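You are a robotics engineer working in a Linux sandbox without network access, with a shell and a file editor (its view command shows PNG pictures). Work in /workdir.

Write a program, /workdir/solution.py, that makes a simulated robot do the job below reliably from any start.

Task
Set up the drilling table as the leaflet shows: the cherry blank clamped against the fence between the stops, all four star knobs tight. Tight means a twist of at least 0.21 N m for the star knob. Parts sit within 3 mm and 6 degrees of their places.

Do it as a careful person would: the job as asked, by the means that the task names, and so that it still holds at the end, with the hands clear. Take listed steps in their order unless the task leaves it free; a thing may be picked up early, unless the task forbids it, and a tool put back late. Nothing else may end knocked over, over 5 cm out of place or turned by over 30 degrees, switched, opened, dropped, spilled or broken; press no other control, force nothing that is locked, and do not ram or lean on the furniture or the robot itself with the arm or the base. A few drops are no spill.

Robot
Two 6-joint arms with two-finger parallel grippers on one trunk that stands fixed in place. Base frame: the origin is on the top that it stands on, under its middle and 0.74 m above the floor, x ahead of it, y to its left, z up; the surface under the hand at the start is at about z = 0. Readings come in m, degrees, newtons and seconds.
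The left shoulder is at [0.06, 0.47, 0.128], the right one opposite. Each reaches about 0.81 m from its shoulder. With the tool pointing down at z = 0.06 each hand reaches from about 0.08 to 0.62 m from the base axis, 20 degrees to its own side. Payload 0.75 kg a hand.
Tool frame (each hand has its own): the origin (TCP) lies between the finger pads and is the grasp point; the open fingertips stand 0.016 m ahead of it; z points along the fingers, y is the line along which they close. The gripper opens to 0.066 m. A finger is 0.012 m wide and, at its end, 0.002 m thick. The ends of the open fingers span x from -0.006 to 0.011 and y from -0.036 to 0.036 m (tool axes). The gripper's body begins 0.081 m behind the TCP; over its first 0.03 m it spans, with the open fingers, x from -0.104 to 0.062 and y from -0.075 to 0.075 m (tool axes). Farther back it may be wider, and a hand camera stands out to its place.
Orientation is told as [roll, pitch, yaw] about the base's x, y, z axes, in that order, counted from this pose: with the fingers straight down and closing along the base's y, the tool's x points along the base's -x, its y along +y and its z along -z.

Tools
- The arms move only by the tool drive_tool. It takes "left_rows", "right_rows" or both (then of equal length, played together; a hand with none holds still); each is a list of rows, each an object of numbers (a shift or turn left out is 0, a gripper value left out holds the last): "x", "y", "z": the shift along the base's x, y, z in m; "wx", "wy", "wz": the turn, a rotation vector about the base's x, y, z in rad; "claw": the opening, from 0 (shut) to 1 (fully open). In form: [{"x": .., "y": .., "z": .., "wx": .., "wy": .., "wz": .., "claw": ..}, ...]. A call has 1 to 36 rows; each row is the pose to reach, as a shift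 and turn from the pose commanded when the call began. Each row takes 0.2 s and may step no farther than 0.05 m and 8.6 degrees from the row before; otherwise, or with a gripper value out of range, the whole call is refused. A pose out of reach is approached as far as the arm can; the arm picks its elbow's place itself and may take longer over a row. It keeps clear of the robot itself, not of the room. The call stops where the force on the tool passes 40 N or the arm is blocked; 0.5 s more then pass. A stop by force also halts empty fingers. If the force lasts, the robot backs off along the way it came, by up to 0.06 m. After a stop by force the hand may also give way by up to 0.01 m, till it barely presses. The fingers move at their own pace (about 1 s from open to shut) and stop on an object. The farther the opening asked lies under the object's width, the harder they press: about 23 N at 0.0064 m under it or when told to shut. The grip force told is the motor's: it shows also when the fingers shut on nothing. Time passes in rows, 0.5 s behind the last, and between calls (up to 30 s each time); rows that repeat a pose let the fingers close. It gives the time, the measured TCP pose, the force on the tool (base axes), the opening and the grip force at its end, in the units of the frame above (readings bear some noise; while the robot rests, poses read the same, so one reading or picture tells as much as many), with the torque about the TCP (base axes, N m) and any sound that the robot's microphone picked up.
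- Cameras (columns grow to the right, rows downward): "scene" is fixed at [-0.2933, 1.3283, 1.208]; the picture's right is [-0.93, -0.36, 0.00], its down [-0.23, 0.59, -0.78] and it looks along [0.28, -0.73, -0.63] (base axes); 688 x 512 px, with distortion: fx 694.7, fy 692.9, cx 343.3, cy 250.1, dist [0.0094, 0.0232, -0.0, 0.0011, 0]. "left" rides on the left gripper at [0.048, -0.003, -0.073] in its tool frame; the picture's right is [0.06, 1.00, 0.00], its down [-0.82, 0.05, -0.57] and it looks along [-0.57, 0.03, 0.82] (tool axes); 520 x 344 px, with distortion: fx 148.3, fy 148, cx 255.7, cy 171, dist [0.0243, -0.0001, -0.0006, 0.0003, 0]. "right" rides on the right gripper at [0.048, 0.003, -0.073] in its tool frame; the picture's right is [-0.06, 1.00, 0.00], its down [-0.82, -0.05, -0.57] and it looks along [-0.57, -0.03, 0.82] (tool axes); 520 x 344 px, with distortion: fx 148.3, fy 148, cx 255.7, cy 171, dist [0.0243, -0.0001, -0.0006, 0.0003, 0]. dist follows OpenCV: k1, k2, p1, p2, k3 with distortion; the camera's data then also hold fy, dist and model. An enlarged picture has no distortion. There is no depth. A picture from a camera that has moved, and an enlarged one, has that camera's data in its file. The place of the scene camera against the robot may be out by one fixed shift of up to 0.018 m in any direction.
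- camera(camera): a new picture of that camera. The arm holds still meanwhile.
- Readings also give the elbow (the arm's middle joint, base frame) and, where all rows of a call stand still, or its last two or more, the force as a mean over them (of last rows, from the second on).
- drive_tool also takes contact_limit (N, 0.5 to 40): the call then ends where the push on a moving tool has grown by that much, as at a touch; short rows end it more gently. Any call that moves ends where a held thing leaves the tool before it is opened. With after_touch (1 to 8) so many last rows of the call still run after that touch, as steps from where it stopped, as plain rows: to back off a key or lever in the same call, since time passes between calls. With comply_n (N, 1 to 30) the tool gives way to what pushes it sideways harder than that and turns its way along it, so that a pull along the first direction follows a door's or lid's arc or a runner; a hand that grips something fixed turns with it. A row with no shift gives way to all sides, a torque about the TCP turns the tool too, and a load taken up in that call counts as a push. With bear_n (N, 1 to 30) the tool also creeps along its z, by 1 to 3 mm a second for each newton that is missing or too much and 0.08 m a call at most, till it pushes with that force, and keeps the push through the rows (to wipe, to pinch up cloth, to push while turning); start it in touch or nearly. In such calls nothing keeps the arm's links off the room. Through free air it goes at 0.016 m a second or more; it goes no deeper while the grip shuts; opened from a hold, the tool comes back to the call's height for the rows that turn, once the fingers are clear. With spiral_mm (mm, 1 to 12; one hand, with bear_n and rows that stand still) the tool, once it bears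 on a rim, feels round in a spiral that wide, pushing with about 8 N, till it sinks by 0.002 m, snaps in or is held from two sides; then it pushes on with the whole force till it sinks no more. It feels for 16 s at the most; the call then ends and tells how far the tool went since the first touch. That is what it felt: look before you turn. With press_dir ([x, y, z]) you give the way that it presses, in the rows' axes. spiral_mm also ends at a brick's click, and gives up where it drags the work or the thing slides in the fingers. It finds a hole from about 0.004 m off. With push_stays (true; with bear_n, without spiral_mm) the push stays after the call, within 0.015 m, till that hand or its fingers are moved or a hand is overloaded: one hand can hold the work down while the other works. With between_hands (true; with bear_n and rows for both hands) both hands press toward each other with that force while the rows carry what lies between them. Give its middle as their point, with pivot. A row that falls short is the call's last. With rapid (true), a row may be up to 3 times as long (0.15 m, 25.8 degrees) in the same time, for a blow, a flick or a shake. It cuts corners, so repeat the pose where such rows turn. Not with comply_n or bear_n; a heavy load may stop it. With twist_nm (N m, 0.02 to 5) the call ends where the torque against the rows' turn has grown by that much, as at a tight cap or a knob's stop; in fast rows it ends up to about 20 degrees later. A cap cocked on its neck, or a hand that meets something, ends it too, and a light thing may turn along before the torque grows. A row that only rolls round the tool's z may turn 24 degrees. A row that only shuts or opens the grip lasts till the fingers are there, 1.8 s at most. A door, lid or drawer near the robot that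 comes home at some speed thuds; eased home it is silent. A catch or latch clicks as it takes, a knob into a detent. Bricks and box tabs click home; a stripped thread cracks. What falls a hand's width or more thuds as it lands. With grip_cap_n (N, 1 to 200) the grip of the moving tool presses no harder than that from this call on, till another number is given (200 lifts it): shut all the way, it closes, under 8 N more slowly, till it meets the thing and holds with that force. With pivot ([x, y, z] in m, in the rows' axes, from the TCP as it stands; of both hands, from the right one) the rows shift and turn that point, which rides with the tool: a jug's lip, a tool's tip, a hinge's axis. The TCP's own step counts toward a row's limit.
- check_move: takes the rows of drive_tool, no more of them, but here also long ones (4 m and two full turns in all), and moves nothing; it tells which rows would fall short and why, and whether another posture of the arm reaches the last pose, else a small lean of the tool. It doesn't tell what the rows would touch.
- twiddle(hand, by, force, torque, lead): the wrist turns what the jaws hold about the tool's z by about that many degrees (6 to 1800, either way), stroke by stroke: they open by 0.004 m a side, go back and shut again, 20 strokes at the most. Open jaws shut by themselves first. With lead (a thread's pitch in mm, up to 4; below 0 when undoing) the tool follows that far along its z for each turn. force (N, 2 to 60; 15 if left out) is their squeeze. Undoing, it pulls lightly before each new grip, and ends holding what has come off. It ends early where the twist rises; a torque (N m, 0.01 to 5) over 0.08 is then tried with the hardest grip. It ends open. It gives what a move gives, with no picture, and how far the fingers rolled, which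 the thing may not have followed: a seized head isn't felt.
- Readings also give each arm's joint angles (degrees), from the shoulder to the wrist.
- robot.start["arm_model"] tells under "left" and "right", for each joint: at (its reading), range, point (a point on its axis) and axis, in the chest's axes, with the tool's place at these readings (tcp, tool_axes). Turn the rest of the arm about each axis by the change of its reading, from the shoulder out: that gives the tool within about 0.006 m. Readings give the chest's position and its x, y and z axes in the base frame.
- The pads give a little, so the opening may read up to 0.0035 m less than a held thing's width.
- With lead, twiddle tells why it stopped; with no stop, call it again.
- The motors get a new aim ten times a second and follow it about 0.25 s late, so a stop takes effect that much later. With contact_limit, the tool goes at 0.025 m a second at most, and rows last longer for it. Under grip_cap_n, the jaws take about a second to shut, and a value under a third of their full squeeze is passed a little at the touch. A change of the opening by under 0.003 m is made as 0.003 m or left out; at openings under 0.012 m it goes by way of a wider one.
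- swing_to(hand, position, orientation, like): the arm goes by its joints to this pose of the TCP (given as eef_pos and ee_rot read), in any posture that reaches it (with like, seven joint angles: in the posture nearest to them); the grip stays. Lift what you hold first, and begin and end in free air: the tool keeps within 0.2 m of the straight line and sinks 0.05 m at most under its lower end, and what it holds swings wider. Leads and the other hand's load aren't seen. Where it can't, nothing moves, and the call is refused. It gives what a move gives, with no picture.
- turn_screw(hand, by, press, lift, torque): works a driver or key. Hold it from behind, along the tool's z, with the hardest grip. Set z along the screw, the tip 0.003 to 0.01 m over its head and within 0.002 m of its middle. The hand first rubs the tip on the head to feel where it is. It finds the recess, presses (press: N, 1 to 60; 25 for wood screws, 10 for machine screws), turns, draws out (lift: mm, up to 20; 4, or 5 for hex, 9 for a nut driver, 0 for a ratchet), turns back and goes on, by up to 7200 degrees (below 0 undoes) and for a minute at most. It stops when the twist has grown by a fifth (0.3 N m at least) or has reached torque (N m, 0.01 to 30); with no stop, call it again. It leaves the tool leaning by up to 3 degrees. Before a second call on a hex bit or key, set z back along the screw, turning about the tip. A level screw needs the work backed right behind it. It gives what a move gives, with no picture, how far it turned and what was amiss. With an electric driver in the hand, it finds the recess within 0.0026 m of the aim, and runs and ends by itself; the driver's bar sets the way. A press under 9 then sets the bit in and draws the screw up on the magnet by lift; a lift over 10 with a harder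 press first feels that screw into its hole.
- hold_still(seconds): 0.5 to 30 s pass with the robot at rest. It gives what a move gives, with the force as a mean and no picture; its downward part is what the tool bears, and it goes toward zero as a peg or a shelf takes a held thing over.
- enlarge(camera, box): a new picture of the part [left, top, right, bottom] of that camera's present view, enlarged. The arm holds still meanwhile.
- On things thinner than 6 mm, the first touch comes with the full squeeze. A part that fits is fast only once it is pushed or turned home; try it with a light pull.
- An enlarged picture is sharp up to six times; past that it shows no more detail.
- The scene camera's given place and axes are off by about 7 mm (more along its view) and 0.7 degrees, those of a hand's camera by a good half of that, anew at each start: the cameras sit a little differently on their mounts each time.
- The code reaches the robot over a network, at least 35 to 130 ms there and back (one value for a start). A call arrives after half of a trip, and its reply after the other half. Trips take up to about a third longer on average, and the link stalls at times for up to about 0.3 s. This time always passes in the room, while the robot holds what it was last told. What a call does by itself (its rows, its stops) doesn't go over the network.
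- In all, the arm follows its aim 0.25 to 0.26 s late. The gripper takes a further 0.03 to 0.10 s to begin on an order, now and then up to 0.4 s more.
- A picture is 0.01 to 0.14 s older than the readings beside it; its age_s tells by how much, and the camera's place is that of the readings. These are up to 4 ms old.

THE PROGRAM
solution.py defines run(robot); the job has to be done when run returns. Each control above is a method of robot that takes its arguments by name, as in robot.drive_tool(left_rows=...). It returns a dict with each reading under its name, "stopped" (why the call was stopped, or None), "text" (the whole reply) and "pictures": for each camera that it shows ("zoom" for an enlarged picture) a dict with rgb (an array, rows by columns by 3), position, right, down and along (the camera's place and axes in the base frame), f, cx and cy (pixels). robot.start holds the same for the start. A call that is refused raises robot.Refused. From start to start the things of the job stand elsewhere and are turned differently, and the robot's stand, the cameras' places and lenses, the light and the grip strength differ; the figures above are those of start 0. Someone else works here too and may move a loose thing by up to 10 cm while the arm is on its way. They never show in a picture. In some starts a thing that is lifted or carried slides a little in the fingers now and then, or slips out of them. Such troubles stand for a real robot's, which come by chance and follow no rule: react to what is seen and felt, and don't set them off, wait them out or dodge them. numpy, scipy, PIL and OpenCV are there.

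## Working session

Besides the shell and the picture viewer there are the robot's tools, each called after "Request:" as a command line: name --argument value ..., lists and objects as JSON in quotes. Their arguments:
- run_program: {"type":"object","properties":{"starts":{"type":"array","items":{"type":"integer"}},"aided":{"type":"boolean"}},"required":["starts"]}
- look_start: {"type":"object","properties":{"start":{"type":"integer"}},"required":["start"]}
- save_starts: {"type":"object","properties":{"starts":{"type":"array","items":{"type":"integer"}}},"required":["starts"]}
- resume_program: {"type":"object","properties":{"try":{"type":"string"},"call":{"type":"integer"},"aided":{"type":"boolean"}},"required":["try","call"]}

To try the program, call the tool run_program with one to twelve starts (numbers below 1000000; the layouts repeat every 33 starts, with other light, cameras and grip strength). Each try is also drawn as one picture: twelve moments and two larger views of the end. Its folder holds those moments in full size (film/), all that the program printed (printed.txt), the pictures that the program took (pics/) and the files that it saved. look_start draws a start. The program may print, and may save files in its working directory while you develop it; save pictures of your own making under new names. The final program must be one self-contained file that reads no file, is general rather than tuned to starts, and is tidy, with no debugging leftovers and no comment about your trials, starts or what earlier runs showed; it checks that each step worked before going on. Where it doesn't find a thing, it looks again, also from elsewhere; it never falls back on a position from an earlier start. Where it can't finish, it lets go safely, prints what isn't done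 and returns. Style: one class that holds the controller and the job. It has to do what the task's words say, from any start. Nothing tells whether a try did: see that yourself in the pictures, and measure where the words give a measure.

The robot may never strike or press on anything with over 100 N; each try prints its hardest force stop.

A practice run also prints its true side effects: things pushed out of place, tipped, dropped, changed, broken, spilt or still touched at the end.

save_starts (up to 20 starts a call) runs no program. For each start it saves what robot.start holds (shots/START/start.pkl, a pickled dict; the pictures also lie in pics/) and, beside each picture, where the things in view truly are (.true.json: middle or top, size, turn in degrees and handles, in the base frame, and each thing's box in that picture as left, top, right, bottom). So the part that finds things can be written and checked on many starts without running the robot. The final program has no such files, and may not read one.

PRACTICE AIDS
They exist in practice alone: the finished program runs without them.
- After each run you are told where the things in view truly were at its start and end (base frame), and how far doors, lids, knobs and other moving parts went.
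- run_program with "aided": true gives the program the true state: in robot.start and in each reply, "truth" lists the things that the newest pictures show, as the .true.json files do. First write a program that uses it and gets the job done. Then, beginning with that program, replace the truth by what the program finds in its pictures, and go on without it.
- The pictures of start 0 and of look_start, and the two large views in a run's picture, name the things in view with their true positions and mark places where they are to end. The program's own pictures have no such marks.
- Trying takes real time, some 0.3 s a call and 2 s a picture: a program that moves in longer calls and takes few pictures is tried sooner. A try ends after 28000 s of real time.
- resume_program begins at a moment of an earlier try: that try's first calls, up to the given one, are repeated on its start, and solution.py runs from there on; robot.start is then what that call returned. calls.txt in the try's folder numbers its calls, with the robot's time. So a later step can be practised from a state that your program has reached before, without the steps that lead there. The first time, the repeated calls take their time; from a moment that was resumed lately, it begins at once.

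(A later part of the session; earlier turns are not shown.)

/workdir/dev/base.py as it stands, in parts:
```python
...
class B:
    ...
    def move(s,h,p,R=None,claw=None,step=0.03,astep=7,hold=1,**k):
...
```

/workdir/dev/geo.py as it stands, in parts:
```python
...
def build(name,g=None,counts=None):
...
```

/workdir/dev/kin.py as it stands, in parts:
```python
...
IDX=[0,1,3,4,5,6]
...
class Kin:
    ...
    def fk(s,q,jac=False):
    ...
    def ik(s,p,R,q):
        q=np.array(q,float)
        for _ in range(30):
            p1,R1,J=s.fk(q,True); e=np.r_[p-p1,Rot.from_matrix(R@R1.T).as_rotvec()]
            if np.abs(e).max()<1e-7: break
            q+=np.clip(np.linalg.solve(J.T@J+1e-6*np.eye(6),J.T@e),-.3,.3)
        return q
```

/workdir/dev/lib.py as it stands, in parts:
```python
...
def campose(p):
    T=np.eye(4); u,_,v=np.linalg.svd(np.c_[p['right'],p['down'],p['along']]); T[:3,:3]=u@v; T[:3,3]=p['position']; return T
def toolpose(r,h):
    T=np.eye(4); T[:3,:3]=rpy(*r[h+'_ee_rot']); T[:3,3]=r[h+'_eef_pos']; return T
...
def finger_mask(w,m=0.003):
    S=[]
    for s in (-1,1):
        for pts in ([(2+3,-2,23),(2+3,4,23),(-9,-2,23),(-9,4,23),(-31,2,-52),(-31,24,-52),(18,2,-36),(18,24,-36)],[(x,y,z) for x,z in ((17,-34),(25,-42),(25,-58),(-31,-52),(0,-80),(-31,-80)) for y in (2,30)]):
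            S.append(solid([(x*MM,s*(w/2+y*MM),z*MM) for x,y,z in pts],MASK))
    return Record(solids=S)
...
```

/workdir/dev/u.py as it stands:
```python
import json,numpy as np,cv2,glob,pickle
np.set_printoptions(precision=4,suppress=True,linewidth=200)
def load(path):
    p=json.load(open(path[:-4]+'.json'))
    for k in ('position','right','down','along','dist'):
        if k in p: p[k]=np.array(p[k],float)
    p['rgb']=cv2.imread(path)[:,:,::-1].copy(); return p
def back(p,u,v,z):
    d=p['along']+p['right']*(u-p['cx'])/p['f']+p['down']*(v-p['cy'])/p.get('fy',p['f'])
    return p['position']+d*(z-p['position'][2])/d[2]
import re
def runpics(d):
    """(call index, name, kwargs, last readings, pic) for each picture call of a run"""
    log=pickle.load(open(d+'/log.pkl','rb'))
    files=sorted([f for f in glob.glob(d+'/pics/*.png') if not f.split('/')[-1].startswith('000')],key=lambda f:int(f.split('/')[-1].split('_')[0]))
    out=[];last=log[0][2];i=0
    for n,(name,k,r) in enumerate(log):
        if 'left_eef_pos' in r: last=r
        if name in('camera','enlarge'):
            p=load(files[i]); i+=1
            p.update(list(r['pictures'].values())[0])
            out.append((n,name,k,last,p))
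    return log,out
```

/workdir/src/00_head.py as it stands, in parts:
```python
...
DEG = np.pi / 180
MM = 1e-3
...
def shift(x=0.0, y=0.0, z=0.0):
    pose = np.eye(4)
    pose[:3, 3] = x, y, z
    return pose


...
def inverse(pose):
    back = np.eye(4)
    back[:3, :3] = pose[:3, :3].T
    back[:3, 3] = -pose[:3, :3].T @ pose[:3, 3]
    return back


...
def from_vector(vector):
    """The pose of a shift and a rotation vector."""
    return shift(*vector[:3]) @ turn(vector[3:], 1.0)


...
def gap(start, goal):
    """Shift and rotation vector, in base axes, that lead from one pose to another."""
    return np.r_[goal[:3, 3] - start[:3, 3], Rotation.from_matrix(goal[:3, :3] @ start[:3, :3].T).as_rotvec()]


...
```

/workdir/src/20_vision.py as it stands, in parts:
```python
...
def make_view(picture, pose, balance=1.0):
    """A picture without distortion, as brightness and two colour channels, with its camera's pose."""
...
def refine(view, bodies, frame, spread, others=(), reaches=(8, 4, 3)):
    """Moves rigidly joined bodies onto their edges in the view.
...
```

```bash
cd /workdir/dev; sed -i 's/^ table=dict.*/ table=dict(T=25.6,ty=70,tw=10.4,sw=5.2,sd=6.5,xr=70,xf=-45,r=4,rt=2.8,px=20,ph=28.6,rw=14,rl=46,pd=18,hx=110,hy=170,top=88),/' geo.py
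cat > c3.py <<'E'
from lib import *
D=pickle.load(open('c1.pkl','rb')); M=build('table')
for d in D:
    v=make_view(d['p'],campose(d['p'])); F=toolpose(d['r'],d['h'])
    f=refine(v,[(M,d['T'])],shift(*F[:3,3]),[.01]*3+[3*DEG]*3,[(finger_mask(d['r'][d['h']+'_grip_width']),F)],(6,4,3,3))
    d['T']=f.move@d['T']; d['share']=f.share; d['doubt']=f.doubt; d['p']={k:x for k,x in d['p'].items()}
pickle.dump(D,open('c1.pkl','wb'))
print(np.round([d['share'] for d in D],2))
E
python3 c3.py
cat > c4.py <<'E'
from lib import *
from kin import Kin,IDX
from scipy.optimize import least_squares
D=pickle.load(open('c1.pkl','rb'))
TP={0:(.395,.06),7:(.345,-.04),9:(.395,-.04)}
def grav(K,q):
    p,R,J=K.fk(q,True)
    # torque per unit weight at hand (0.1 behind tcp), wrist, elbow
    c=p-0.1*R[:,2]; Jc=J[:3]+np.cross(J[3:].T,c-p).T
    w=p-0.2*R[:,2]; Jw=J[:3]+np.cross(J[3:].T,w-p).T
    t=-Jc[2]*1.0; t[:3]+=-Jw[2,:3]*0.5
    return t
for s in (0,7,9):
  st=pickle.load(open(f'../runs/008_start{s}/log.pkl','rb'))[0][2]
  for h in ('left','right'):
    K=Kin(st,h); O=[d for d in D if d['s']==s and d['h']==h and d['share']>0.6 and d['r'][h+'_grip_width']>0.06]
    for d in O:
        F=toolpose(d['r'],h); d['q']=K.ik(F[:3,3],F[:3,:3],np.radians(np.array(d['r'][h+'_joint angles'])[IDX])); d['F']=F
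        d['true']=shift(*TP[s],0)@inverse(d['T'])@F; d['g']=grav(K,d['q']); d['W']=np.linalg.cholesky(np.linalg.inv(d['doubt']+np.diag([3e-4**2]*3+[(0.1*DEG)**2]*3))).T
    def err(x,d):
        p,R=K.fk(d['q']+x[:6]*DEG+x[6:12]*DEG*d['g']/0.5); T=np.eye(4);T[:3,:3]=R;T[:3,3]=p
        T=from_vector(np.r_[x[18:21]*MM,x[21:24]*DEG])@T@from_vector(np.r_[x[12:15]*MM,x[15:18]*DEG])
        return gap(T,d['true'])
    for nm,sig in (('off+cam',[4]*6+[1e-3]*6+[4]*3+[.5]*3+[1e-3]*6),('+flex',[4]*6+[1e-3,2,2,5,5,1e-3]+[4]*3+[.5]*3+[1e-3]*6),('+base',[4]*6+[1e-3,2,2,5,5,1e-3]+[4]*3+[.5]*3+[5]*3+[1]*3)):
        r=least_squares(lambda x:np.r_[np.concatenate([d['W']@err(x,d) for d in O]),x/sig],np.zeros(24),x_scale=sig,loss='soft_l1')
        E=np.array([err(r.x,d) for d in O])/([MM]*3+[DEG]*3)
        print(s,h,nm,len(O),'rms',np.sqrt((E**2).mean(0)).round(2),'off',r.x[:6].round(1),'flex',r.x[6:12].round(1),'cam',r.x[12:18].round(1),'base',r.x[18:].round(1))
    if s==0:
        for d,e in zip(O,E):
            J=K.fk(d['q'],True)[2]; print(d['n'],e.round(2),'dq',(np.linalg.solve(J,e*([MM]*3+[DEG]*3))/DEG).round(2),'q',(d['q']/DEG).round(0),'sd',(np.sqrt(np.diag(d['doubt']))/([MM]*3+[DEG]*3)).round(1)[[0,2,3]])
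E
python3 c4.py
```

```text
[0.89 0.91 0.94 0.92 0.88 0.91 0.92 0.92 0.92 0.89 0.91 0.9  0.92 0.89 0.91 0.9  0.88 0.92 0.89 0.9  0.88 0.91 0.92 0.92 0.93 0.92 0.92 0.92 0.92 0.92 0.93 0.93 0.91 0.93 0.9  0.89 0.87 0.91 0.91
 0.92 0.91 0.91 0.92 0.92 0.91 0.91 0.88 0.91 0.88 0.91 0.88 0.92 0.88 0.91 0.92 0.9  0.89 0.91 0.91 0.91 0.91 0.91 0.91 0.91 0.91 0.92 0.93 0.91 0.89 0.84 0.91 0.89 0.87 0.87 0.9  0.9  0.87 0.74
 0.89 0.86 0.83 0.89 0.91 0.91 0.91 0.9  0.91 0.9  0.84 0.87 0.89 0.89 0.87 0.89 0.89 0.89 0.89 0.9  0.9  0.86 0.89 0.88 0.9  0.9  0.87 0.89 0.89 0.88 0.9  0.9  0.86 0.92 0.89 0.93 0.86 0.86 0.86
 0.86 0.85 0.85 0.84 0.85 0.84 0.85 0.83 0.86 0.82 0.85 0.84 0.85 0.86 0.85 0.87 0.87 0.85 0.84 0.9  0.87 0.94 0.91 0.9  0.9  0.9  0.91 0.88 0.79 0.92 0.88 0.88 0.89 0.91 0.9  0.91 0.92 0.9  0.86
 0.86 0.92 0.9  0.9  0.89 0.9  0.89 0.9  0.9  0.9  0.9  0.88 0.89 0.89 0.85 0.91 0.88 0.86 0.88 0.88 0.92 0.88 0.92 0.88 0.87 0.87 0.87 0.87 0.86 0.87 0.86 0.86 0.86 0.86 0.87 0.94 0.93 0.93 0.93
 0.92 0.93 0.93 0.93 0.93 0.92 0.93 0.93 0.93]
0 left off+cam 31 rms [0.61 0.87 1.99 0.09 0.14 0.06] off [ 1.5  1.2 -0.4 -5.4  1.3 -1.6] flex [ 0. -0.  0.  0.  0. -0.] cam [ 4.5  1.4 -4.9 -0.4 -0.   0. ] base [ 0. -0. -0.  0.  0. -0.]
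0 left +flex 31 rms [0.44 0.98 1.06 0.2  0.2  0.05] off [ 1.5  2.4 -2.3 -5.3  1.5 -1.6] flex [ 0.  -0.8  1.8  1.6 -1.3 -0. ] cam [ 4.7  2.  -4.6 -0.3 -0.1  0. ] base [ 0. -0. -0.  0. -0. -0.]
0 left +base 31 rms [0.25 0.27 0.44 0.11 0.09 0.05] off [ 1.2 -0.1  0.2 -5.   1.9 -1.4] flex [ 0.  -0.1 -0.1 -1.3  0.1 -0. ] cam [ 5.1  1.8 -4.5 -0.3 -0.1  0. ] base [ 1.4 -0.7 -9.3  0.5 -0.2 -0.6]
4 [-0.08 -0.26 -0.43 -0.03 -0.14 -0.05] dq [ 0.08 -0.01  0.15 -0.09 -0.27  0.06] q [ 34. -13. 127.   2.  39. -63.] sd [1.4 1.3 0.2]
6 [-0.45 -0.3  -0.1   0.01 -0.04  0.08] dq [ 0.07 -0.01  0.03 -0.03 -0.03  0.16] q [57. 31. 58. -2. 92. 21.] sd [0.8 0.5 0.2]
8 [ 0.34 -0.07 -0.06  0.07  0.09  0.04] dq [-0.03  0.15 -0.23  0.01  0.19  0.02] q [ 42.  25.  72.   1.  85. -34.] sd [0.8 0.4 0.2]
10 [ 0.2   0.27 -0.9  -0.2  -0.05  0.08] dq [-0.11 -0.08  0.28  0.14 -0.36 -0.05] q [ 35.   8.  89.   1.  82. -45.] sd [1.4 1.5 0.3]
12 [-0.03  0.07  0.37  0.03  0.02  0.07] dq [-0.    0.01 -0.08 -0.    0.11  0.06] q [48. 15. 77. -2. 89. 58.] sd [1.1 0.8 0.2]
14 [-0.07  0.    0.12  0.08 -0.06 -0.01] dq [ 0.06 -0.02 -0.   -0.19  0.02  0.14] q [ 37.  -2. 115.   1.  39. -10.] sd [0.6 0.7 0.2]
16 [ 0.13  0.13 -1.52 -0.25 -0.16 -0.04] dq [-0.11 -0.12  0.48  0.16 -0.65 -0.23] q [ 50. -31. 130.   2.  50. -42.] sd [1.3 2.2 0.3]
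18 [ 0.03  0.1   0.38  0.03 -0.05 -0.02] dq [ 0.01 -0.02 -0.04 -0.06  0.06 -0.  ] q [63. 21. 72. -1. 73. 74.] sd [0.7 0.6 0.2]
20 [-0.29 -0.18 -0.62  0.01 -0.12 -0.04] dq [ 0.1  -0.03  0.15 -0.1  -0.18  0.07] q [ 58.   8.  88.   1.  86. -29.] sd [1.2 1.2 0.3]
22 [ 0.13  0.81 -0.98 -0.15 -0.07 -0.08] dq [-0.18 -0.19  0.39  0.16 -0.38 -0.3 ] q [ 59. -24. 124.  -2.  51.  43.] sd [1.1 2.  0.4]
24 [ 0.26  0.04 -0.01 -0.02  0.1   0.02] dq [-0.06  0.09 -0.15  0.09  0.11 -0.03] q [50. 32. 51. -0. 96. 35.] sd [0.9 0.4 0.2]
26 [ 0.23  0.63 -0.05 -0.31  0.17  0.08] dq [-0.32 -0.15  0.17  0.33 -0.16 -0.35] q [ 52.  -7. 116.  -0.  73.  47.] sd [0.7 2.8 0.6]
28 [ 0.22 -0.31  0.09  0.04  0.17  0.11] dq [-0.04  0.28 -0.52  0.1   0.37  0.09] q [50. 38. 46.  1. 96. -7.] sd [0.8 0.3 0.2]
30 [ 0.09  0.09 -0.32 -0.01  0.07  0.03] dq [-0.04  0.01  0.04  0.07 -0.03 -0.01] q [ 58.  34.  53.   0.  94. -25.] sd [0.8 0.5 0.2]
32 [ 0.67 -0.38  0.15  0.16  0.15 -0.07] dq [-0.04  0.29 -0.48  0.04  0.41 -0.13] q [47. 13. 80. -2. 72. 10.] sd [1.3 0.6 0.3]
34 [-0.21  0.59 -0.4  -0.26 -0.09  0.01] dq [-0.1  -0.19  0.38  0.26 -0.44 -0.25] q [ 50.  -7. 119.   5.  39. -51.] sd [0.7 1.  0.2]
36 [ 0.05 -0.21 -0.31  0.03 -0.1   0.02] dq [ 0.06  0.05  0.01 -0.19 -0.07  0.15] q [63.  9. 97. -3. 44. 40.] sd [0.5 0.6 0.2]
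38 [-0.09  0.04 -0.19  0.01  0.    0.01] dq [ 0.01  0.    0.03 -0.01 -0.02  0.02] q [ 61.   4. 102.   1.  61.  -2.] sd [0.5 0.8 0.2]
40 [-0.23 -0.09  0.01  0.01 -0.01  0.02] dq [ 0.03 -0.01  0.01 -0.02  0.    0.06] q [59. 28. 65. -0. 86. -6.] sd [0.7 0.6 0.2]
42 [-0.37  0.11 -0.11  0.   -0.15 -0.02] dq [ 0.11 -0.1   0.16 -0.2  -0.15  0.16] q [ 52. -10. 112.  -1.  49.  35.] sd [0.9 1.  0.3]
44 [ 0.62 -0.14  0.56  0.13  0.08 -0.08] dq [-0.03  0.19 -0.39 -0.02  0.34 -0.11] q [40.  9. 86.  1. 69. 20.] sd [0.9 0.9 0.2]
46 [ 0.21  0.34 -0.03 -0.03  0.05 -0.04] dq [-0.08 -0.04  0.05  0.06 -0.02 -0.13] q [61.  7. 98. -1. 76. 61.] sd [0.5 1.2 0.3]
49 [ 0.04 -0.05 -0.12  0.03 -0.01 -0.03] dq [ 0.01  0.03 -0.02 -0.03  0.01 -0.01] q [50. 10. 94.  0. 76. 50.] sd [0.6 0.7 0.2]
51 [ 0.05 -0.09  0.22 -0.01 -0.   -0.02] dq [-0.    0.   -0.04  0.01  0.03 -0.03] q [50.  8. 96.  0. 75. 50.] sd [0.7 0.8 0.2]
53 [-0.08 -0.07  0.18 -0.01 -0.01 -0.02] dq [ 0.01 -0.01 -0.02 -0.    0.02 -0.01] q [50.  8. 96.  0. 75. 50.] sd [0.7 0.8 0.2]
55 [-0.1  -0.2  -0.07  0.02 -0.03 -0.  ] dq [ 0.04  0.02 -0.01 -0.03 -0.01  0.05] q [50. 10. 95.  0. 76. 50.] sd [0.6 0.8 0.2]
57 [ 0.04  0.14  0.08  0.    0.   -0.  ] dq [-0.02 -0.01  0.    0.    0.02 -0.02] q [50. 10. 95.  0. 76. 50.] sd [0.6 0.8 0.2]
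59 [-0.26  0.05  0.05  0.01 -0.04 -0.04] dq [ 0.04 -0.05  0.06 -0.03 -0.02  0.01] q [50. 10. 96.  0. 75. 50.] sd [0.6 0.8 0.3]
61 [-0.16 -0.08  0.05  0.01 -0.   -0.01] dq [ 0.03 -0.   -0.   -0.01  0.02  0.02] q [50. 10. 95.  1. 76. 50.] sd [0.6 0.8 0.2]
63 [ 0.09 -0.36  0.23  0.03 -0.   -0.01] dq [ 0.03  0.06 -0.13 -0.02  0.09  0.03] q [50. 10. 95.  1. 76. 50.] sd [0.6 0.8 0.2]
75 [-0.   -0.05  0.15  0.04 -0.02 -0.01] dq [ 0.02  0.01 -0.05 -0.04  0.05  0.02] q [50.  9. 95.  1. 76. 50.] sd [0.6 0.8 0.2]
0 right off+cam 31 rms [1.07 1.31 1.34 0.21 0.39 0.1 ] off [ 1.3 -0.7  1.6 -1.2 -3.4  0.8] flex [-0.  0. -0.  0. -0. -0.] cam [ 4.2 -1.4 -0.9 -0.  -0.3  0. ] base [-0. -0. -0. -0. -0. -0.]
0 right +flex 31 rms [0.95 1.41 0.93 0.18 0.37 0.11] off [ 1.4 -1.7  2.7 -1.3 -3.5  0.9] flex [ 0.   0.6 -1.   3.   1.7 -0. ] cam [ 4.  -1.2 -0.2 -0.  -0.2  0. ] base [-0.  0. -0. -0. -0. -0.]
0 right +base 31 rms [0.17 0.19 0.43 0.07 0.05 0.04] off [ 1.1  0.4 -0.  -1.  -3.  -0.1] flex [-0.   0.1  0.3 -0.7 -0.4 -0. ] cam [ 3.5 -2.  -4.4 -0.2 -0.  -0. ] base [-2.3  1.7 -3.8  0.1 -0.6 -0.7]
79 [-0.22  0.19 -0.9   0.1  -0.    0.01] dq [ 0.02  0.03  0.18  0.07 -0.29 -0.01] q [ 52.  -9. 120.   0.  39.  49.] sd [0.9 1.6 0.2]
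81 [-0.35 -0.06  0.38 -0.05 -0.01  0.  ] dq [ 0.04 -0.03 -0.03 -0.05  0.09  0.04] q [ 57.  34.  51.   0.  81. -11.] sd [1.2 0.6 0.2]
83 [ 0.25 -0.25  0.22  0.02  0.04  0.04] dq [-0.07 -0.01 -0.03  0.12  0.05 -0.16] q [51. 20. 85. -1. 47.  8.] sd [0.5 0.4 0.2]
85 [ 0.1   0.09 -0.64  0.15 -0.01  0.15] dq [-0.11 -0.    0.18  0.28 -0.3  -0.4 ] q [ 59. -15. 121.   1.  43.  -3.] sd [1.2 2.4 0.3]
87 [ 0.24 -0.03  0.18  0.02  0.08  0.  ] dq [-0.09  0.02 -0.06  0.12  0.07 -0.13] q [ 58.  -4. 112.   0.  56. -22.] sd [1.  1.9 0.2]
89 [ 0.09 -0.36 -0.05  0.06  0.07  0.05] dq [-0.09 -0.06  0.09  0.21 -0.06 -0.23] q [64.  7. 99. -0. 44. 18.] sd [0.5 0.8 0.2]
91 [ 0.05  0.01  0.09 -0.08  0.01 -0.03] dq [ 0.01  0.05 -0.12 -0.03  0.14  0.04] q [68. 24. 76. -1. 65. 42.] sd [0.5 0.7 0.2]
93 [ 0.05  0.34 -0.46 -0.02 -0.04 -0.07] dq [ 0.03  0.09 -0.07 -0.07 -0.02  0.12] q [ 66.  31.  63.  -1.  72. 151.] sd [0.5 0.7 0.2]
95 [ 0.13 -0.04  0.18  0.14  0.05  0.06] dq [-0.06 -0.09  0.12  0.13 -0.15 -0.13] q [ 65.  31.  66.  -4.  72. 175.] sd [0.5 0.5 0.3]
97 [ 0.27 -0.54 -0.15  0.14  0.1  -0.03] dq [-0.09 -0.17  0.33  0.18 -0.26 -0.08] q [ 71.  26.  66.   0.  60. 167.] sd [0.9 1.  0.3]
99 [-0.09  0.17 -0.17  0.04 -0.02  0.01] dq [ 0.02  0.    0.04 -0.01 -0.09  0.01] q [67. 16. 83.  1. 57.  1.] sd [0.6 1.5 0.3]
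101 [ 0.33  0.15 -1.62  0.2  -0.1  -0.03] dq [-0.04 -0.05  0.37  0.01 -0.55  0.01] q [61.  4. 94. -2. 82. 42.] sd [1.1 3.1 0.5]
103 [ 0.03  0.11  0.38 -0.03 -0.07 -0.02] dq [ 0.04  0.   -0.07 -0.09  0.04  0.06] q [45. 20. 69.  0. 76. 40.] sd [1.4 1.2 0.2]
105 [-0.05 -0.01 -0.34  0.01 -0.13  0.  ] dq [ 0.05 -0.03  0.14 -0.16 -0.16  0.08] q [70. 33. 66. -1. 52. 66.] sd [0.4 0.6 0.3]
107 [-0.08  0.01 -0.4   0.09 -0.04  0.05] dq [-0.02 -0.03  0.14  0.1  -0.21 -0.12] q [ 45.   2. 106.   2.  43.  35.] sd [1.  1.3 0.2]
109 [-0.32 -0.12  0.22  0.02 -0.04 -0.02] dq [ 0.03 -0.1   0.12 -0.02 -0.06  0.05] q [58. 28. 59.  1. 92.  3.] sd [1.1 1.  0.3]
111 [-0.06 -0.01 -0.05 -0.06 -0.01  0.01] dq [ 0.02  0.03 -0.04 -0.03  0.06  0.02] q [66. 20. 82. -0. 79. 12.] sd [0.6 1.  0.2]
113 [ 0.05 -0.02 -0.36  0.05 -0.05  0.01] dq [ 0.   -0.06  0.17 -0.02 -0.18 -0.  ] q [62. 25. 61. -2. 94. 69.] sd [1.1 1.1 0.2]
115 [ 0.07  0.42  0.29 -0.07 -0.01  0.04] dq [ 0.04  0.12 -0.24 -0.05  0.18  0.  ] q [62. 23. 76.  0. 82. 32.] sd [0.6 1.2 0.3]
117 [ 0.15 -0.11  0.5  -0.01  0.06  0.03] dq [-0.05  0.02 -0.12  0.04  0.15 -0.07] q [ 54.  11.  87.   2.  83. -26.] sd [1.4 1.7 0.3]
119 [ 0.1  -0.07 -0.17  0.01  0.   -0.  ] dq [-0.02 -0.    0.04  0.01 -0.05 -0.02] q [57. 23. 72. -2. 85. 56.] sd [0.7 0.9 0.2]
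121 [-0.38  0.26 -0.43  0.01 -0.11 -0.02] dq [ 0.14 -0.02  0.14 -0.21 -0.19  0.24] q [ 52.  -6. 111.  -0.  46.  61.] sd [0.9 1.6 0.3]
124 [-0.13  0.    0.17 -0.03 -0.03 -0.01] dq [ 0.03 -0.01 -0.01 -0.04  0.03  0.04] q [59. 31. 64.  0. 86. 59.] sd [0.5 0.6 0.2]
126 [-0.2  -0.1  -0.01  0.   -0.03 -0.01] dq [ 0.02 -0.06  0.1  -0.02 -0.06  0.04] q [59. 29. 66.  0. 85. 60.] sd [0.6 0.7 0.2]
128 [-0.05  0.02  0.15 -0.02 -0.03  0.02] dq [ 0.02 -0.   -0.02 -0.03  0.03 -0.  ] q [59. 30. 64.  0. 86. 60.] sd [0.5 0.7 0.2]
130 [-0.04 -0.29 -0.04  0.01 -0.04  0.  ] dq [-0.   -0.08  0.14 -0.03 -0.09 -0.  ] q [59. 28. 66.  0. 86. 59.] sd [0.6 0.8 0.2]
132 [ 0.08 -0.1  -0.15 -0.01 -0.   -0.03] dq [-0.01 -0.    0.04 -0.01 -0.03  0.02] q [59. 28. 64.  0. 86. 59.] sd [0.7 0.8 0.2]
134 [ 0.01 -0.05 -0.16 -0.03 -0.   -0.01] dq [ 0.    0.01  0.01 -0.02 -0.    0.02] q [59. 29. 66.  0. 85. 59.] sd [0.6 0.7 0.2]
136 [ 0.1  -0.14  0.02 -0.02 -0.04  0.02] dq [-0.   -0.02  0.02 -0.04 -0.01 -0.01] q [59. 29. 65.  0. 86. 59.] sd [0.6 0.7 0.2]
138 [ 0.14  0.02 -0.12  0.01  0.01 -0.  ] dq [-0.02  0.02 -0.02  0.01 -0.01 -0.02] q [59. 29. 65.  0. 86. 60.] sd [0.6 0.7 0.2]
150 [-0.    0.13 -0.08 -0.02  0.05 -0.02] dq [-0.    0.06 -0.08  0.03  0.06  0.01] q [59. 29. 65. -0. 86. 59.] sd [0.6 0.7 0.2]
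7 left off+cam 31 rms [0.55 0.51 2.11 0.13 0.32 0.06] off [-0.6  0.1  0.6  1.   0.2  0.1] flex [-0. -0.  0.  0.  0. -0.] cam [-4.6  0.7  6.2 -0.2 -0.2 -0. ] base [ 0. -0. -0. -0.  0. -0.]
7 left +flex 31 rms [0.53 0.53 1.95 0.15 0.33 0.06] off [-0.6  0.6 -0.4  1.   0.2  0.1] flex [ 0.  -0.3  1.1  0.2 -1.4 -0. ] cam [-4.6  0.7  5.8 -0.2 -0.2 -0. ] base [ 0.  0. -0. -0.  0. -0.]
7 left +base 31 rms [0.4  0.27 1.82 0.1  0.31 0.04] off [-0.7  0.1  0.2  1.1  0.6  0.3] flex [ 0.  -0.   0.4 -0.8 -1.2 -0. ] cam [-4.3  0.6  5.  -0.2 -0.2 -0. ] base [ 1.2  0.  -2.5 -0.2 -0.3 -0.4]
7 right off+cam 31 rms [0.72 0.81 1.47 0.07 0.12 0.09] off [ 0.1  1.1 -0.1 -2.6  0.8  0.9] flex [ 0. -0.  0. -0.  0. -0.] cam [-2.2 -4.   3.8  0.2  0.1  0. ] base [ 0.  0. -0.  0.  0.  0.]
7 right +flex 31 rms [0.61 0.78 0.71 0.19 0.09 0.09] off [ 0.2  1.7 -1.  -2.7  0.9  1. ] flex [-0.  -0.6  0.6 -1.7  2.  -0. ] cam [-2.3 -4.1  5.4  0.2  0.1  0. ] base [ 0.  0. -0.  0.  0.  0.]
7 right +base 31 rms [0.2  0.27 0.29 0.06 0.06 0.04] off [ 0.2 -0.2  0.7 -2.7  1.3  1.5] flex [ 0.  -0.  -0.3  0.5  0.7 -0. ] cam [-1.9 -4.7  4.6  0.1  0.   0. ] base [ 1.3  1.6 -5.  -0.2  0.   0.6]
9 left off+cam 31 rms [0.71 0.68 2.52 0.18 0.37 0.07] off [ 0.   0.7 -0.3 -1.2  1.5  0.1] flex [ 0. -0.  0. -0.  0.  0.] cam [-2.9 -5.   3.6  0.1 -0.2 -0. ] base [ 0. -0. -0. -0.  0. -0.]
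9 left +flex 31 rms [0.67 0.76 2.1  0.22 0.38 0.07] off [ 0.   1.5 -1.1 -1.2  1.6  0.1] flex [ 0.  -0.5  0.7 -1.7 -0.5  0. ] cam [-2.8 -4.8  3.6  0.  -0.3 -0. ] base [ 0.  0. -0. -0.  0. -0.]
9 left +base 31 rms [0.44 0.29 2.   0.1  0.37 0.04] off [ 0.   0.2 -0.2 -1.3  2.   0.4] flex [ 0.  -0.1  0.1  0.1 -0.7  0. ] cam [-2.4 -5.2  2.9 -0.  -0.3 -0. ] base [ 1.2  0.3 -4.2 -0.   0.2 -0.4]
9 right off+cam 31 rms [0.92 0.59 0.54 0.2  0.25 0.09] off [-0.7 -0.3  0.5  2.  -0.4 -1.6] flex [ 0.  0. -0.  0. -0.  0.] cam [-4.9  1.6  5.7  0.1  0.1 -0. ] base [-0. -0. -0.  0.  0. -0.]
9 right +flex 31 rms [0.86 0.62 0.52 0.19 0.23 0.07] off [-0.7 -0.5  1.   2.  -0.3 -1.7] flex [-0.   0.2 -0.6  6.9  0.8  0. ] cam [-4.8  1.7  6.   0.1  0.1 -0. ] base [ 0. -0. -0.  0.  0. -0.]
9 right +base 31 rms [0.37 0.28 0.41 0.08 0.14 0.03] off [-0.4 -0.3 -0.8  1.6  0.3 -1.4] flex [-0.  -0.   0.6 -1.8 -2.1  0. ] cam [-4.8  1.6  2.   0.1  0.  -0. ] base [-0.3 -0.7 -5.1  0.   0.6 -0.1]
```

```bash
cd /workdir/dev; sed -i "s/    if s==0:/    if s in (7,9) and h=='left':/; s/for d,e in zip(O,E):/for d,e in list(zip(O,E))[:24]:/; s/,'sd',.*/,'g',d['g'][1:5].round(3))/" c4.py; python3 c4.py | grep -v -e off+cam -e +flex | cut -c1-170
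```

```text
0 left +base 31 rms [0.25 0.27 0.44 0.11 0.09 0.05] off [ 1.2 -0.1  0.2 -5.   1.9 -1.4] flex [ 0.  -0.1 -0.1 -1.3  0.1 -0. ] cam [ 5.1  1.8 -4.5 -0.3 -0.1  0. ] base [ 1.
0 right +base 31 rms [0.17 0.19 0.43 0.07 0.05 0.04] off [ 1.1  0.4 -0.  -1.  -3.  -0.1] flex [-0.   0.1  0.3 -0.7 -0.4 -0. ] cam [ 3.5 -2.  -4.4 -0.2 -0.  -0. ] base [-2
7 left +base 31 rms [0.4  0.27 1.82 0.1  0.31 0.04] off [-0.7  0.1  0.2  1.1  0.6  0.3] flex [ 0.  -0.   0.4 -0.8 -1.2 -0. ] cam [-4.3  0.6  5.  -0.2 -0.2 -0. ] base [ 1.
4 [-0.23 -0.14 -0.07 -0.04 -0.04  0.04] dq [ 0.07 -0.03  0.06 -0.08 -0.1   0.15] q [ 50.  -8. 121.   3.  40. -47.] g [ 0.488  0.461 -0.003  0.046]
6 [ 0.12  0.08  0.06 -0.02 -0.01 -0.01] dq [-0.03 -0.01  0.01  0.04 -0.02 -0.06] q [54. 12. 93. -2. 44. -4.] g [0.666 0.484 0.002 0.051]
8 [ 0.25 -0.12  0.32  0.11  0.03  0.01] dq [ 0.    0.16 -0.33 -0.04  0.27  0.01] q [ 54.  32.  58.   0.  90. -21.] g [ 0.766  0.45  -0.001 -0.   ]
10 [-0.1   0.32 -0.38 -0.15 -0.01  0.08] dq [-0.06 -0.14  0.27  0.09 -0.26  0.01] q [ 50.  16.  81.   0.  84. -30.] g [ 0.653  0.444 -0.    -0.002]
12 [-0.04 -0.02  0.35  0.   -0.03  0.05] dq [ 0.02 -0.   -0.06 -0.03  0.05  0.06] q [61. 27. 58. -2. 96. 70.] g [ 0.733  0.446  0.004 -0.002]
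14 [-0.   -0.19  0.41  0.15  0.04 -0.02] dq [ 0.05  0.06 -0.2  -0.11  0.29  0.09] q [ 50.   4. 108.   1.  40. -11.] g [ 0.583  0.464 -0.001  0.047]
16 [-0.51 -0.02 -2.03 -0.31 -0.29  0.07] dq [ 0.23 -0.16  0.67 -0.35 -0.92  0.4 ] q [ 67. -18. 120.   2.  48. -25.] g [ 0.437  0.491 -0.002  0.051]
18 [-0.03  0.11 -0.25 -0.02 -0.04 -0.03] dq [ 0.02 -0.05  0.12 -0.04 -0.1  -0.01] q [ 71.  18.  72.  -0.  89. -17.] g [0.676 0.451 0.    0.001]
20 [ 0.5   0.47 -1.07 -0.27 -0.06  0.02] dq [-0.12 -0.14  0.45  0.09 -0.58 -0.13] q [ 73.  -9. 112.  -1.  48.  48.] g [0.505 0.485 0.001 0.047]
22 [ 1.64 -1.05 -9.76  0.07 -1.67  0.  ] dq [ 0.71  0.43  1.43 -1.68 -2.36  1.18] q [ 69.   1. 104.  -1.  74.  64.] g [0.532 0.437 0.001 0.002]
24 [-0.09 -0.19  0.1   0.11 -0.02 -0.01] dq [ 0.05  0.09 -0.17 -0.09  0.16  0.04] q [58. 24. 66.  1. 76.  9.] g [ 0.738  0.475 -0.001  0.025]
26 [-0.06  0.06  0.08 -0.03  0.08  0.01] dq [-0.03 -0.02  0.    0.13  0.03 -0.08] q [ 63.   5. 106.   1.  40. -35.] g [ 0.596  0.466 -0.001  0.047]
28 [-0.14 -0.15 -0.42 -0.02 -0.05  0.06] dq [ 0.05  0.01  0.07 -0.09 -0.11  0.13] q [73. 14. 85. -2. 65. -1.] g [0.665 0.473 0.002 0.028]
30 [-0.6  -0.18 -0.33  0.03 -0.2   0.07] dq [ 0.21 -0.03  0.12 -0.4  -0.15  0.42] q [ 65.   1. 101.  -1.  49.  42.] g [0.582 0.488 0.001 0.048]
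32 [ 0.61 -0.42  0.32  0.16  0.09 -0.09] dq [-0.03  0.28 -0.5   0.    0.41 -0.12] q [52. 17. 74.  1. 73. 26.] g [ 0.693  0.478 -0.001  0.028]
34 [ 0.43  0.06  0.32  0.03  0.08 -0.02] dq [-0.08  0.04 -0.12  0.07  0.13 -0.12] q [73. 19. 80. -1. 81. 73.] g [0.674 0.446 0.001 0.001]
36 [-0.   -0.16  0.13  0.12 -0.04 -0.01] dq [ 0.04  0.13 -0.27 -0.1   0.22  0.02] q [ 57.  36.  46.  -0.  84. -43.] g [0.809 0.47  0.001 0.024]
38 [-0.3  -0.49 -0.52 -0.04 -0.14  0.08] dq [ 0.16  0.    0.12 -0.17 -0.23  0.29] q [ 54.  -7. 110.   0.  63. -35.] g [ 0.5    0.463 -0.     0.024]
40 [-0.31  0.02 -0.06 -0.01 -0.07  0.04] dq [ 0.06 -0.07  0.13 -0.06 -0.09  0.09] q [68. 28. 55. -2. 98. 49.] g [ 0.738  0.446  0.003 -0.001]
42 [ 0.43  0.2  -0.03 -0.07  0.16  0.01] dq [-0.11 -0.    0.01  0.23 -0.01 -0.13] q [ 67.  32.  61.  -1.  59. 151.] g [0.811 0.497 0.002 0.047]
44 [-0.04  0.1   0.02  0.01  0.03 -0.04] dq [-0.02 -0.01  0.    0.05  0.03 -0.07] q [ 56.  21.  84.   1.  50. -15.] g [ 0.72   0.478 -0.001  0.043]
46 [-0.   -0.2  -0.3  -0.03  0.03  0.02] dq [ 0.    0.05  0.02  0.04 -0.08  0.01] q [ 59. -17. 126.  -6.  43.  66.] g [0.427 0.475 0.006 0.048]
49 [-0.14 -0.04 -0.05 -0.06 -0.02 -0.03] dq [ 0.01 -0.05  0.08  0.01 -0.09 -0.02] q [63. 21. 79.  0. 81. 63.] g [ 0.689  0.442 -0.    -0.002]
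51 [-0.29 -0.08 -0.   -0.06 -0.06 -0.03] dq [ 0.05 -0.06  0.1  -0.03 -0.11  0.02] q [64. 20. 79.  0. 80. 64.] g [ 0.682  0.444 -0.     0.   ]
7 right +base 31 rms [0.2  0.27 0.29 0.06 0.06 0.04] off [ 0.2 -0.2  0.7 -2.7  1.3  1.5] flex [ 0.  -0.  -0.3  0.5  0.7 -0. ] cam [-1.9 -4.7  4.6  0.1  0.   0. ] base [ 1
9 left +base 31 rms [0.44 0.29 2.   0.1  0.37 0.04] off [ 0.   0.2 -0.2 -1.3  2.   0.4] flex [ 0.  -0.1  0.1  0.1 -0.7  0. ] cam [-2.4 -5.2  2.9 -0.  -0.3 -0. ] base [ 1.
4 [ 0.09 -0.29 -0.03 -0.01 -0.09  0.05] dq [ 0.07  0.02  0.   -0.17 -0.1   0.21] q [ 46.  -3. 116.   1.  37. -51.] g [ 0.528  0.463 -0.001  0.049]
6 [ 0.04  0.18  0.25  0.03  0.   -0.02] dq [-0.02 -0.02 -0.03  0.01  0.08 -0.05] q [50. 19. 84. -1. 47. -6.] g [0.72  0.488 0.002 0.05 ]
8 [ 0.44 -0.08  0.12  0.1   0.09  0.02] dq [-0.03  0.31 -0.58  0.01  0.41 -0.01] q [ 50.  41.  42.   0.  97. -25.] g [ 0.81   0.446 -0.001 -0.   ]
10 [-0.21  0.15 -0.61 -0.16 -0.03  0.06] dq [-0.04 -0.14  0.34  0.1  -0.33  0.01] q [ 46.  23.  72.   0.  87. -35.] g [ 0.703  0.445 -0.    -0.003]
12 [ 0.01  0.05  0.22 -0.02  0.08  0.01] dq [-0.04  0.04 -0.11  0.08  0.1  -0.01] q [ 56.  36.  43.  -2. 103.  65.] g [ 0.773  0.439  0.004 -0.002]
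14 [-0.13  0.06  0.03  0.07 -0.02  0.03] dq [ 0.05 -0.01 -0.   -0.15  0.05  0.15] q [ 46.  10. 101.   1.  42. -10.] g [ 0.632  0.468 -0.001  0.047]
16 [-0.5   0.18 -2.06 -0.33 -0.3   0.06] dq [ 0.15 -0.21  0.76 -0.23 -0.99  0.26] q [ 59. -14. 116.   2.  47. -33.] g [ 0.468  0.491 -0.003  0.051]
18 [-0.06  0.16 -0.26 -0.07  0.01 -0.06] dq [-0.02 -0.09  0.19  0.04 -0.16 -0.08] q [ 65.  22.  66.  -0.  92. -23.] g [0.701 0.451 0.    0.001]
20 [ 1.03  0.48 -0.86 -0.25  0.1  -0.05] dq [-0.32 -0.06  0.29  0.45 -0.43 -0.52] q [ 66.  -5. 109.  -1.  48.  45.] g [0.533 0.485 0.001 0.047]
22 [  1.44  -1.04 -10.8    0.15  -1.99   0.01] dq [ 0.86  0.29  1.79 -1.93 -2.84  1.37] q [ 62.   4. 100.  -1.  75.  57.] g [0.561 0.439 0.001 0.002]
24 [ 0.16 -0.43  0.08  0.14  0.07 -0.01] dq [ 0.02  0.26 -0.48 -0.03  0.37  0.01] q [53. 31. 54.  0. 81. 10.] g [ 0.78   0.473 -0.001  0.025]
26 [-0.42 -0.04 -0.26 -0.07 -0.    0.01] dq [ 0.04 -0.04  0.14  0.02 -0.16  0.04] q [ 58.  10. 100.   1.  42. -41.] g [ 0.635  0.469 -0.002  0.046]
28 [ 0.15 -0.18 -0.35 -0.   -0.01  0.03] dq [-0.    0.05 -0.   -0.02 -0.05  0.03] q [68. 17. 80. -2. 67. -0.] g [0.689 0.475 0.003 0.028]
30 [-0.86 -0.24 -0.29  0.03 -0.31  0.04] dq [ 0.27 -0.1   0.23 -0.51 -0.26  0.47] q [59.  5. 96. -0. 50. 39.] g [0.617 0.489 0.001 0.047]
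32 [ 0.48 -0.35  0.21  0.15  0.1  -0.08] dq [-0.02  0.29 -0.54  0.    0.42 -0.1 ] q [48. 24. 62.  1. 77. 24.] g [ 0.745  0.477 -0.001  0.028]
34 [ 0.27  0.14 -0.02 -0.03  0.04 -0.02] dq [-0.06 -0.02  0.03  0.04 -0.03 -0.08] q [67. 24. 75. -1. 83. 67.] g [ 0.704  0.442  0.001 -0.003]
36 [-0.7  -0.46 -0.93 -0.12 -0.23  0.12] dq [ 0.2  -0.14  0.38 -0.16 -0.5   0.34] q [ 48.  -0. 101.   2.  67. -42.] g [ 0.55   0.463 -0.004  0.021]
38 [-0.53  0.32 -0.51 -0.08 -0.16  0.02] dq [ 0.08 -0.41  0.83 -0.1  -0.56  0.1 ] q [ 62.  36.  42.  -2. 104.  45.] g [ 0.772  0.438  0.004 -0.002]
40 [ 0.47  0.22  0.23 -0.06  0.12 -0.02] dq [-0.1   0.01 -0.05  0.2   0.04 -0.13] q [ 63.  37.  51.  -1.  63. 147.] g [0.842 0.498 0.002 0.048]
42 [-0.06 -0.03 -0.07  0.04  0.07 -0.02] dq [-0.01  0.04 -0.08  0.05  0.11 -0.04] q [ 51.  26.  77.   1.  51. -15.] g [ 0.761  0.483 -0.001  0.044]
44 [ 0.08 -0.09 -0.24 -0.04  0.01 -0.01] dq [-0.03  0.02  0.03  0.06 -0.09 -0.06] q [ 52. -12. 120.  -5.  42.  58.] g [0.469 0.475 0.005 0.048]
46 [-0.09 -0.15 -0.04  0.09 -0.02  0.04] dq [ 0.05  0.07 -0.11 -0.09  0.1   0.09] q [56. 28. 59.  1. 78. 10.] g [ 0.763  0.476 -0.002  0.027]
49 [ 0.08  0.02  0.05 -0.01 -0.01 -0.01] dq [-0.01 -0.   -0.01 -0.   -0.   -0.02] q [58. 28. 69. -1. 85. 58.] g [ 0.735  0.442  0.001 -0.004]
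51 [-0.16  0.37  0.18 -0.07 -0.02 -0.02] dq [-0.01 -0.14  0.2   0.01 -0.12 -0.03] q [59. 26. 70. -1. 84. 58.] g [ 0.725  0.447  0.001 -0.001]
9 right +base 31 rms [0.37 0.28 0.41 0.08 0.14 0.03] off [-0.4 -0.3 -0.8  1.6  0.3 -1.4] flex [-0.  -0.   0.6 -1.8 -2.1  0. ] cam [-4.8  1.6  2.   0.1  0.  -0. ] base [-0
```

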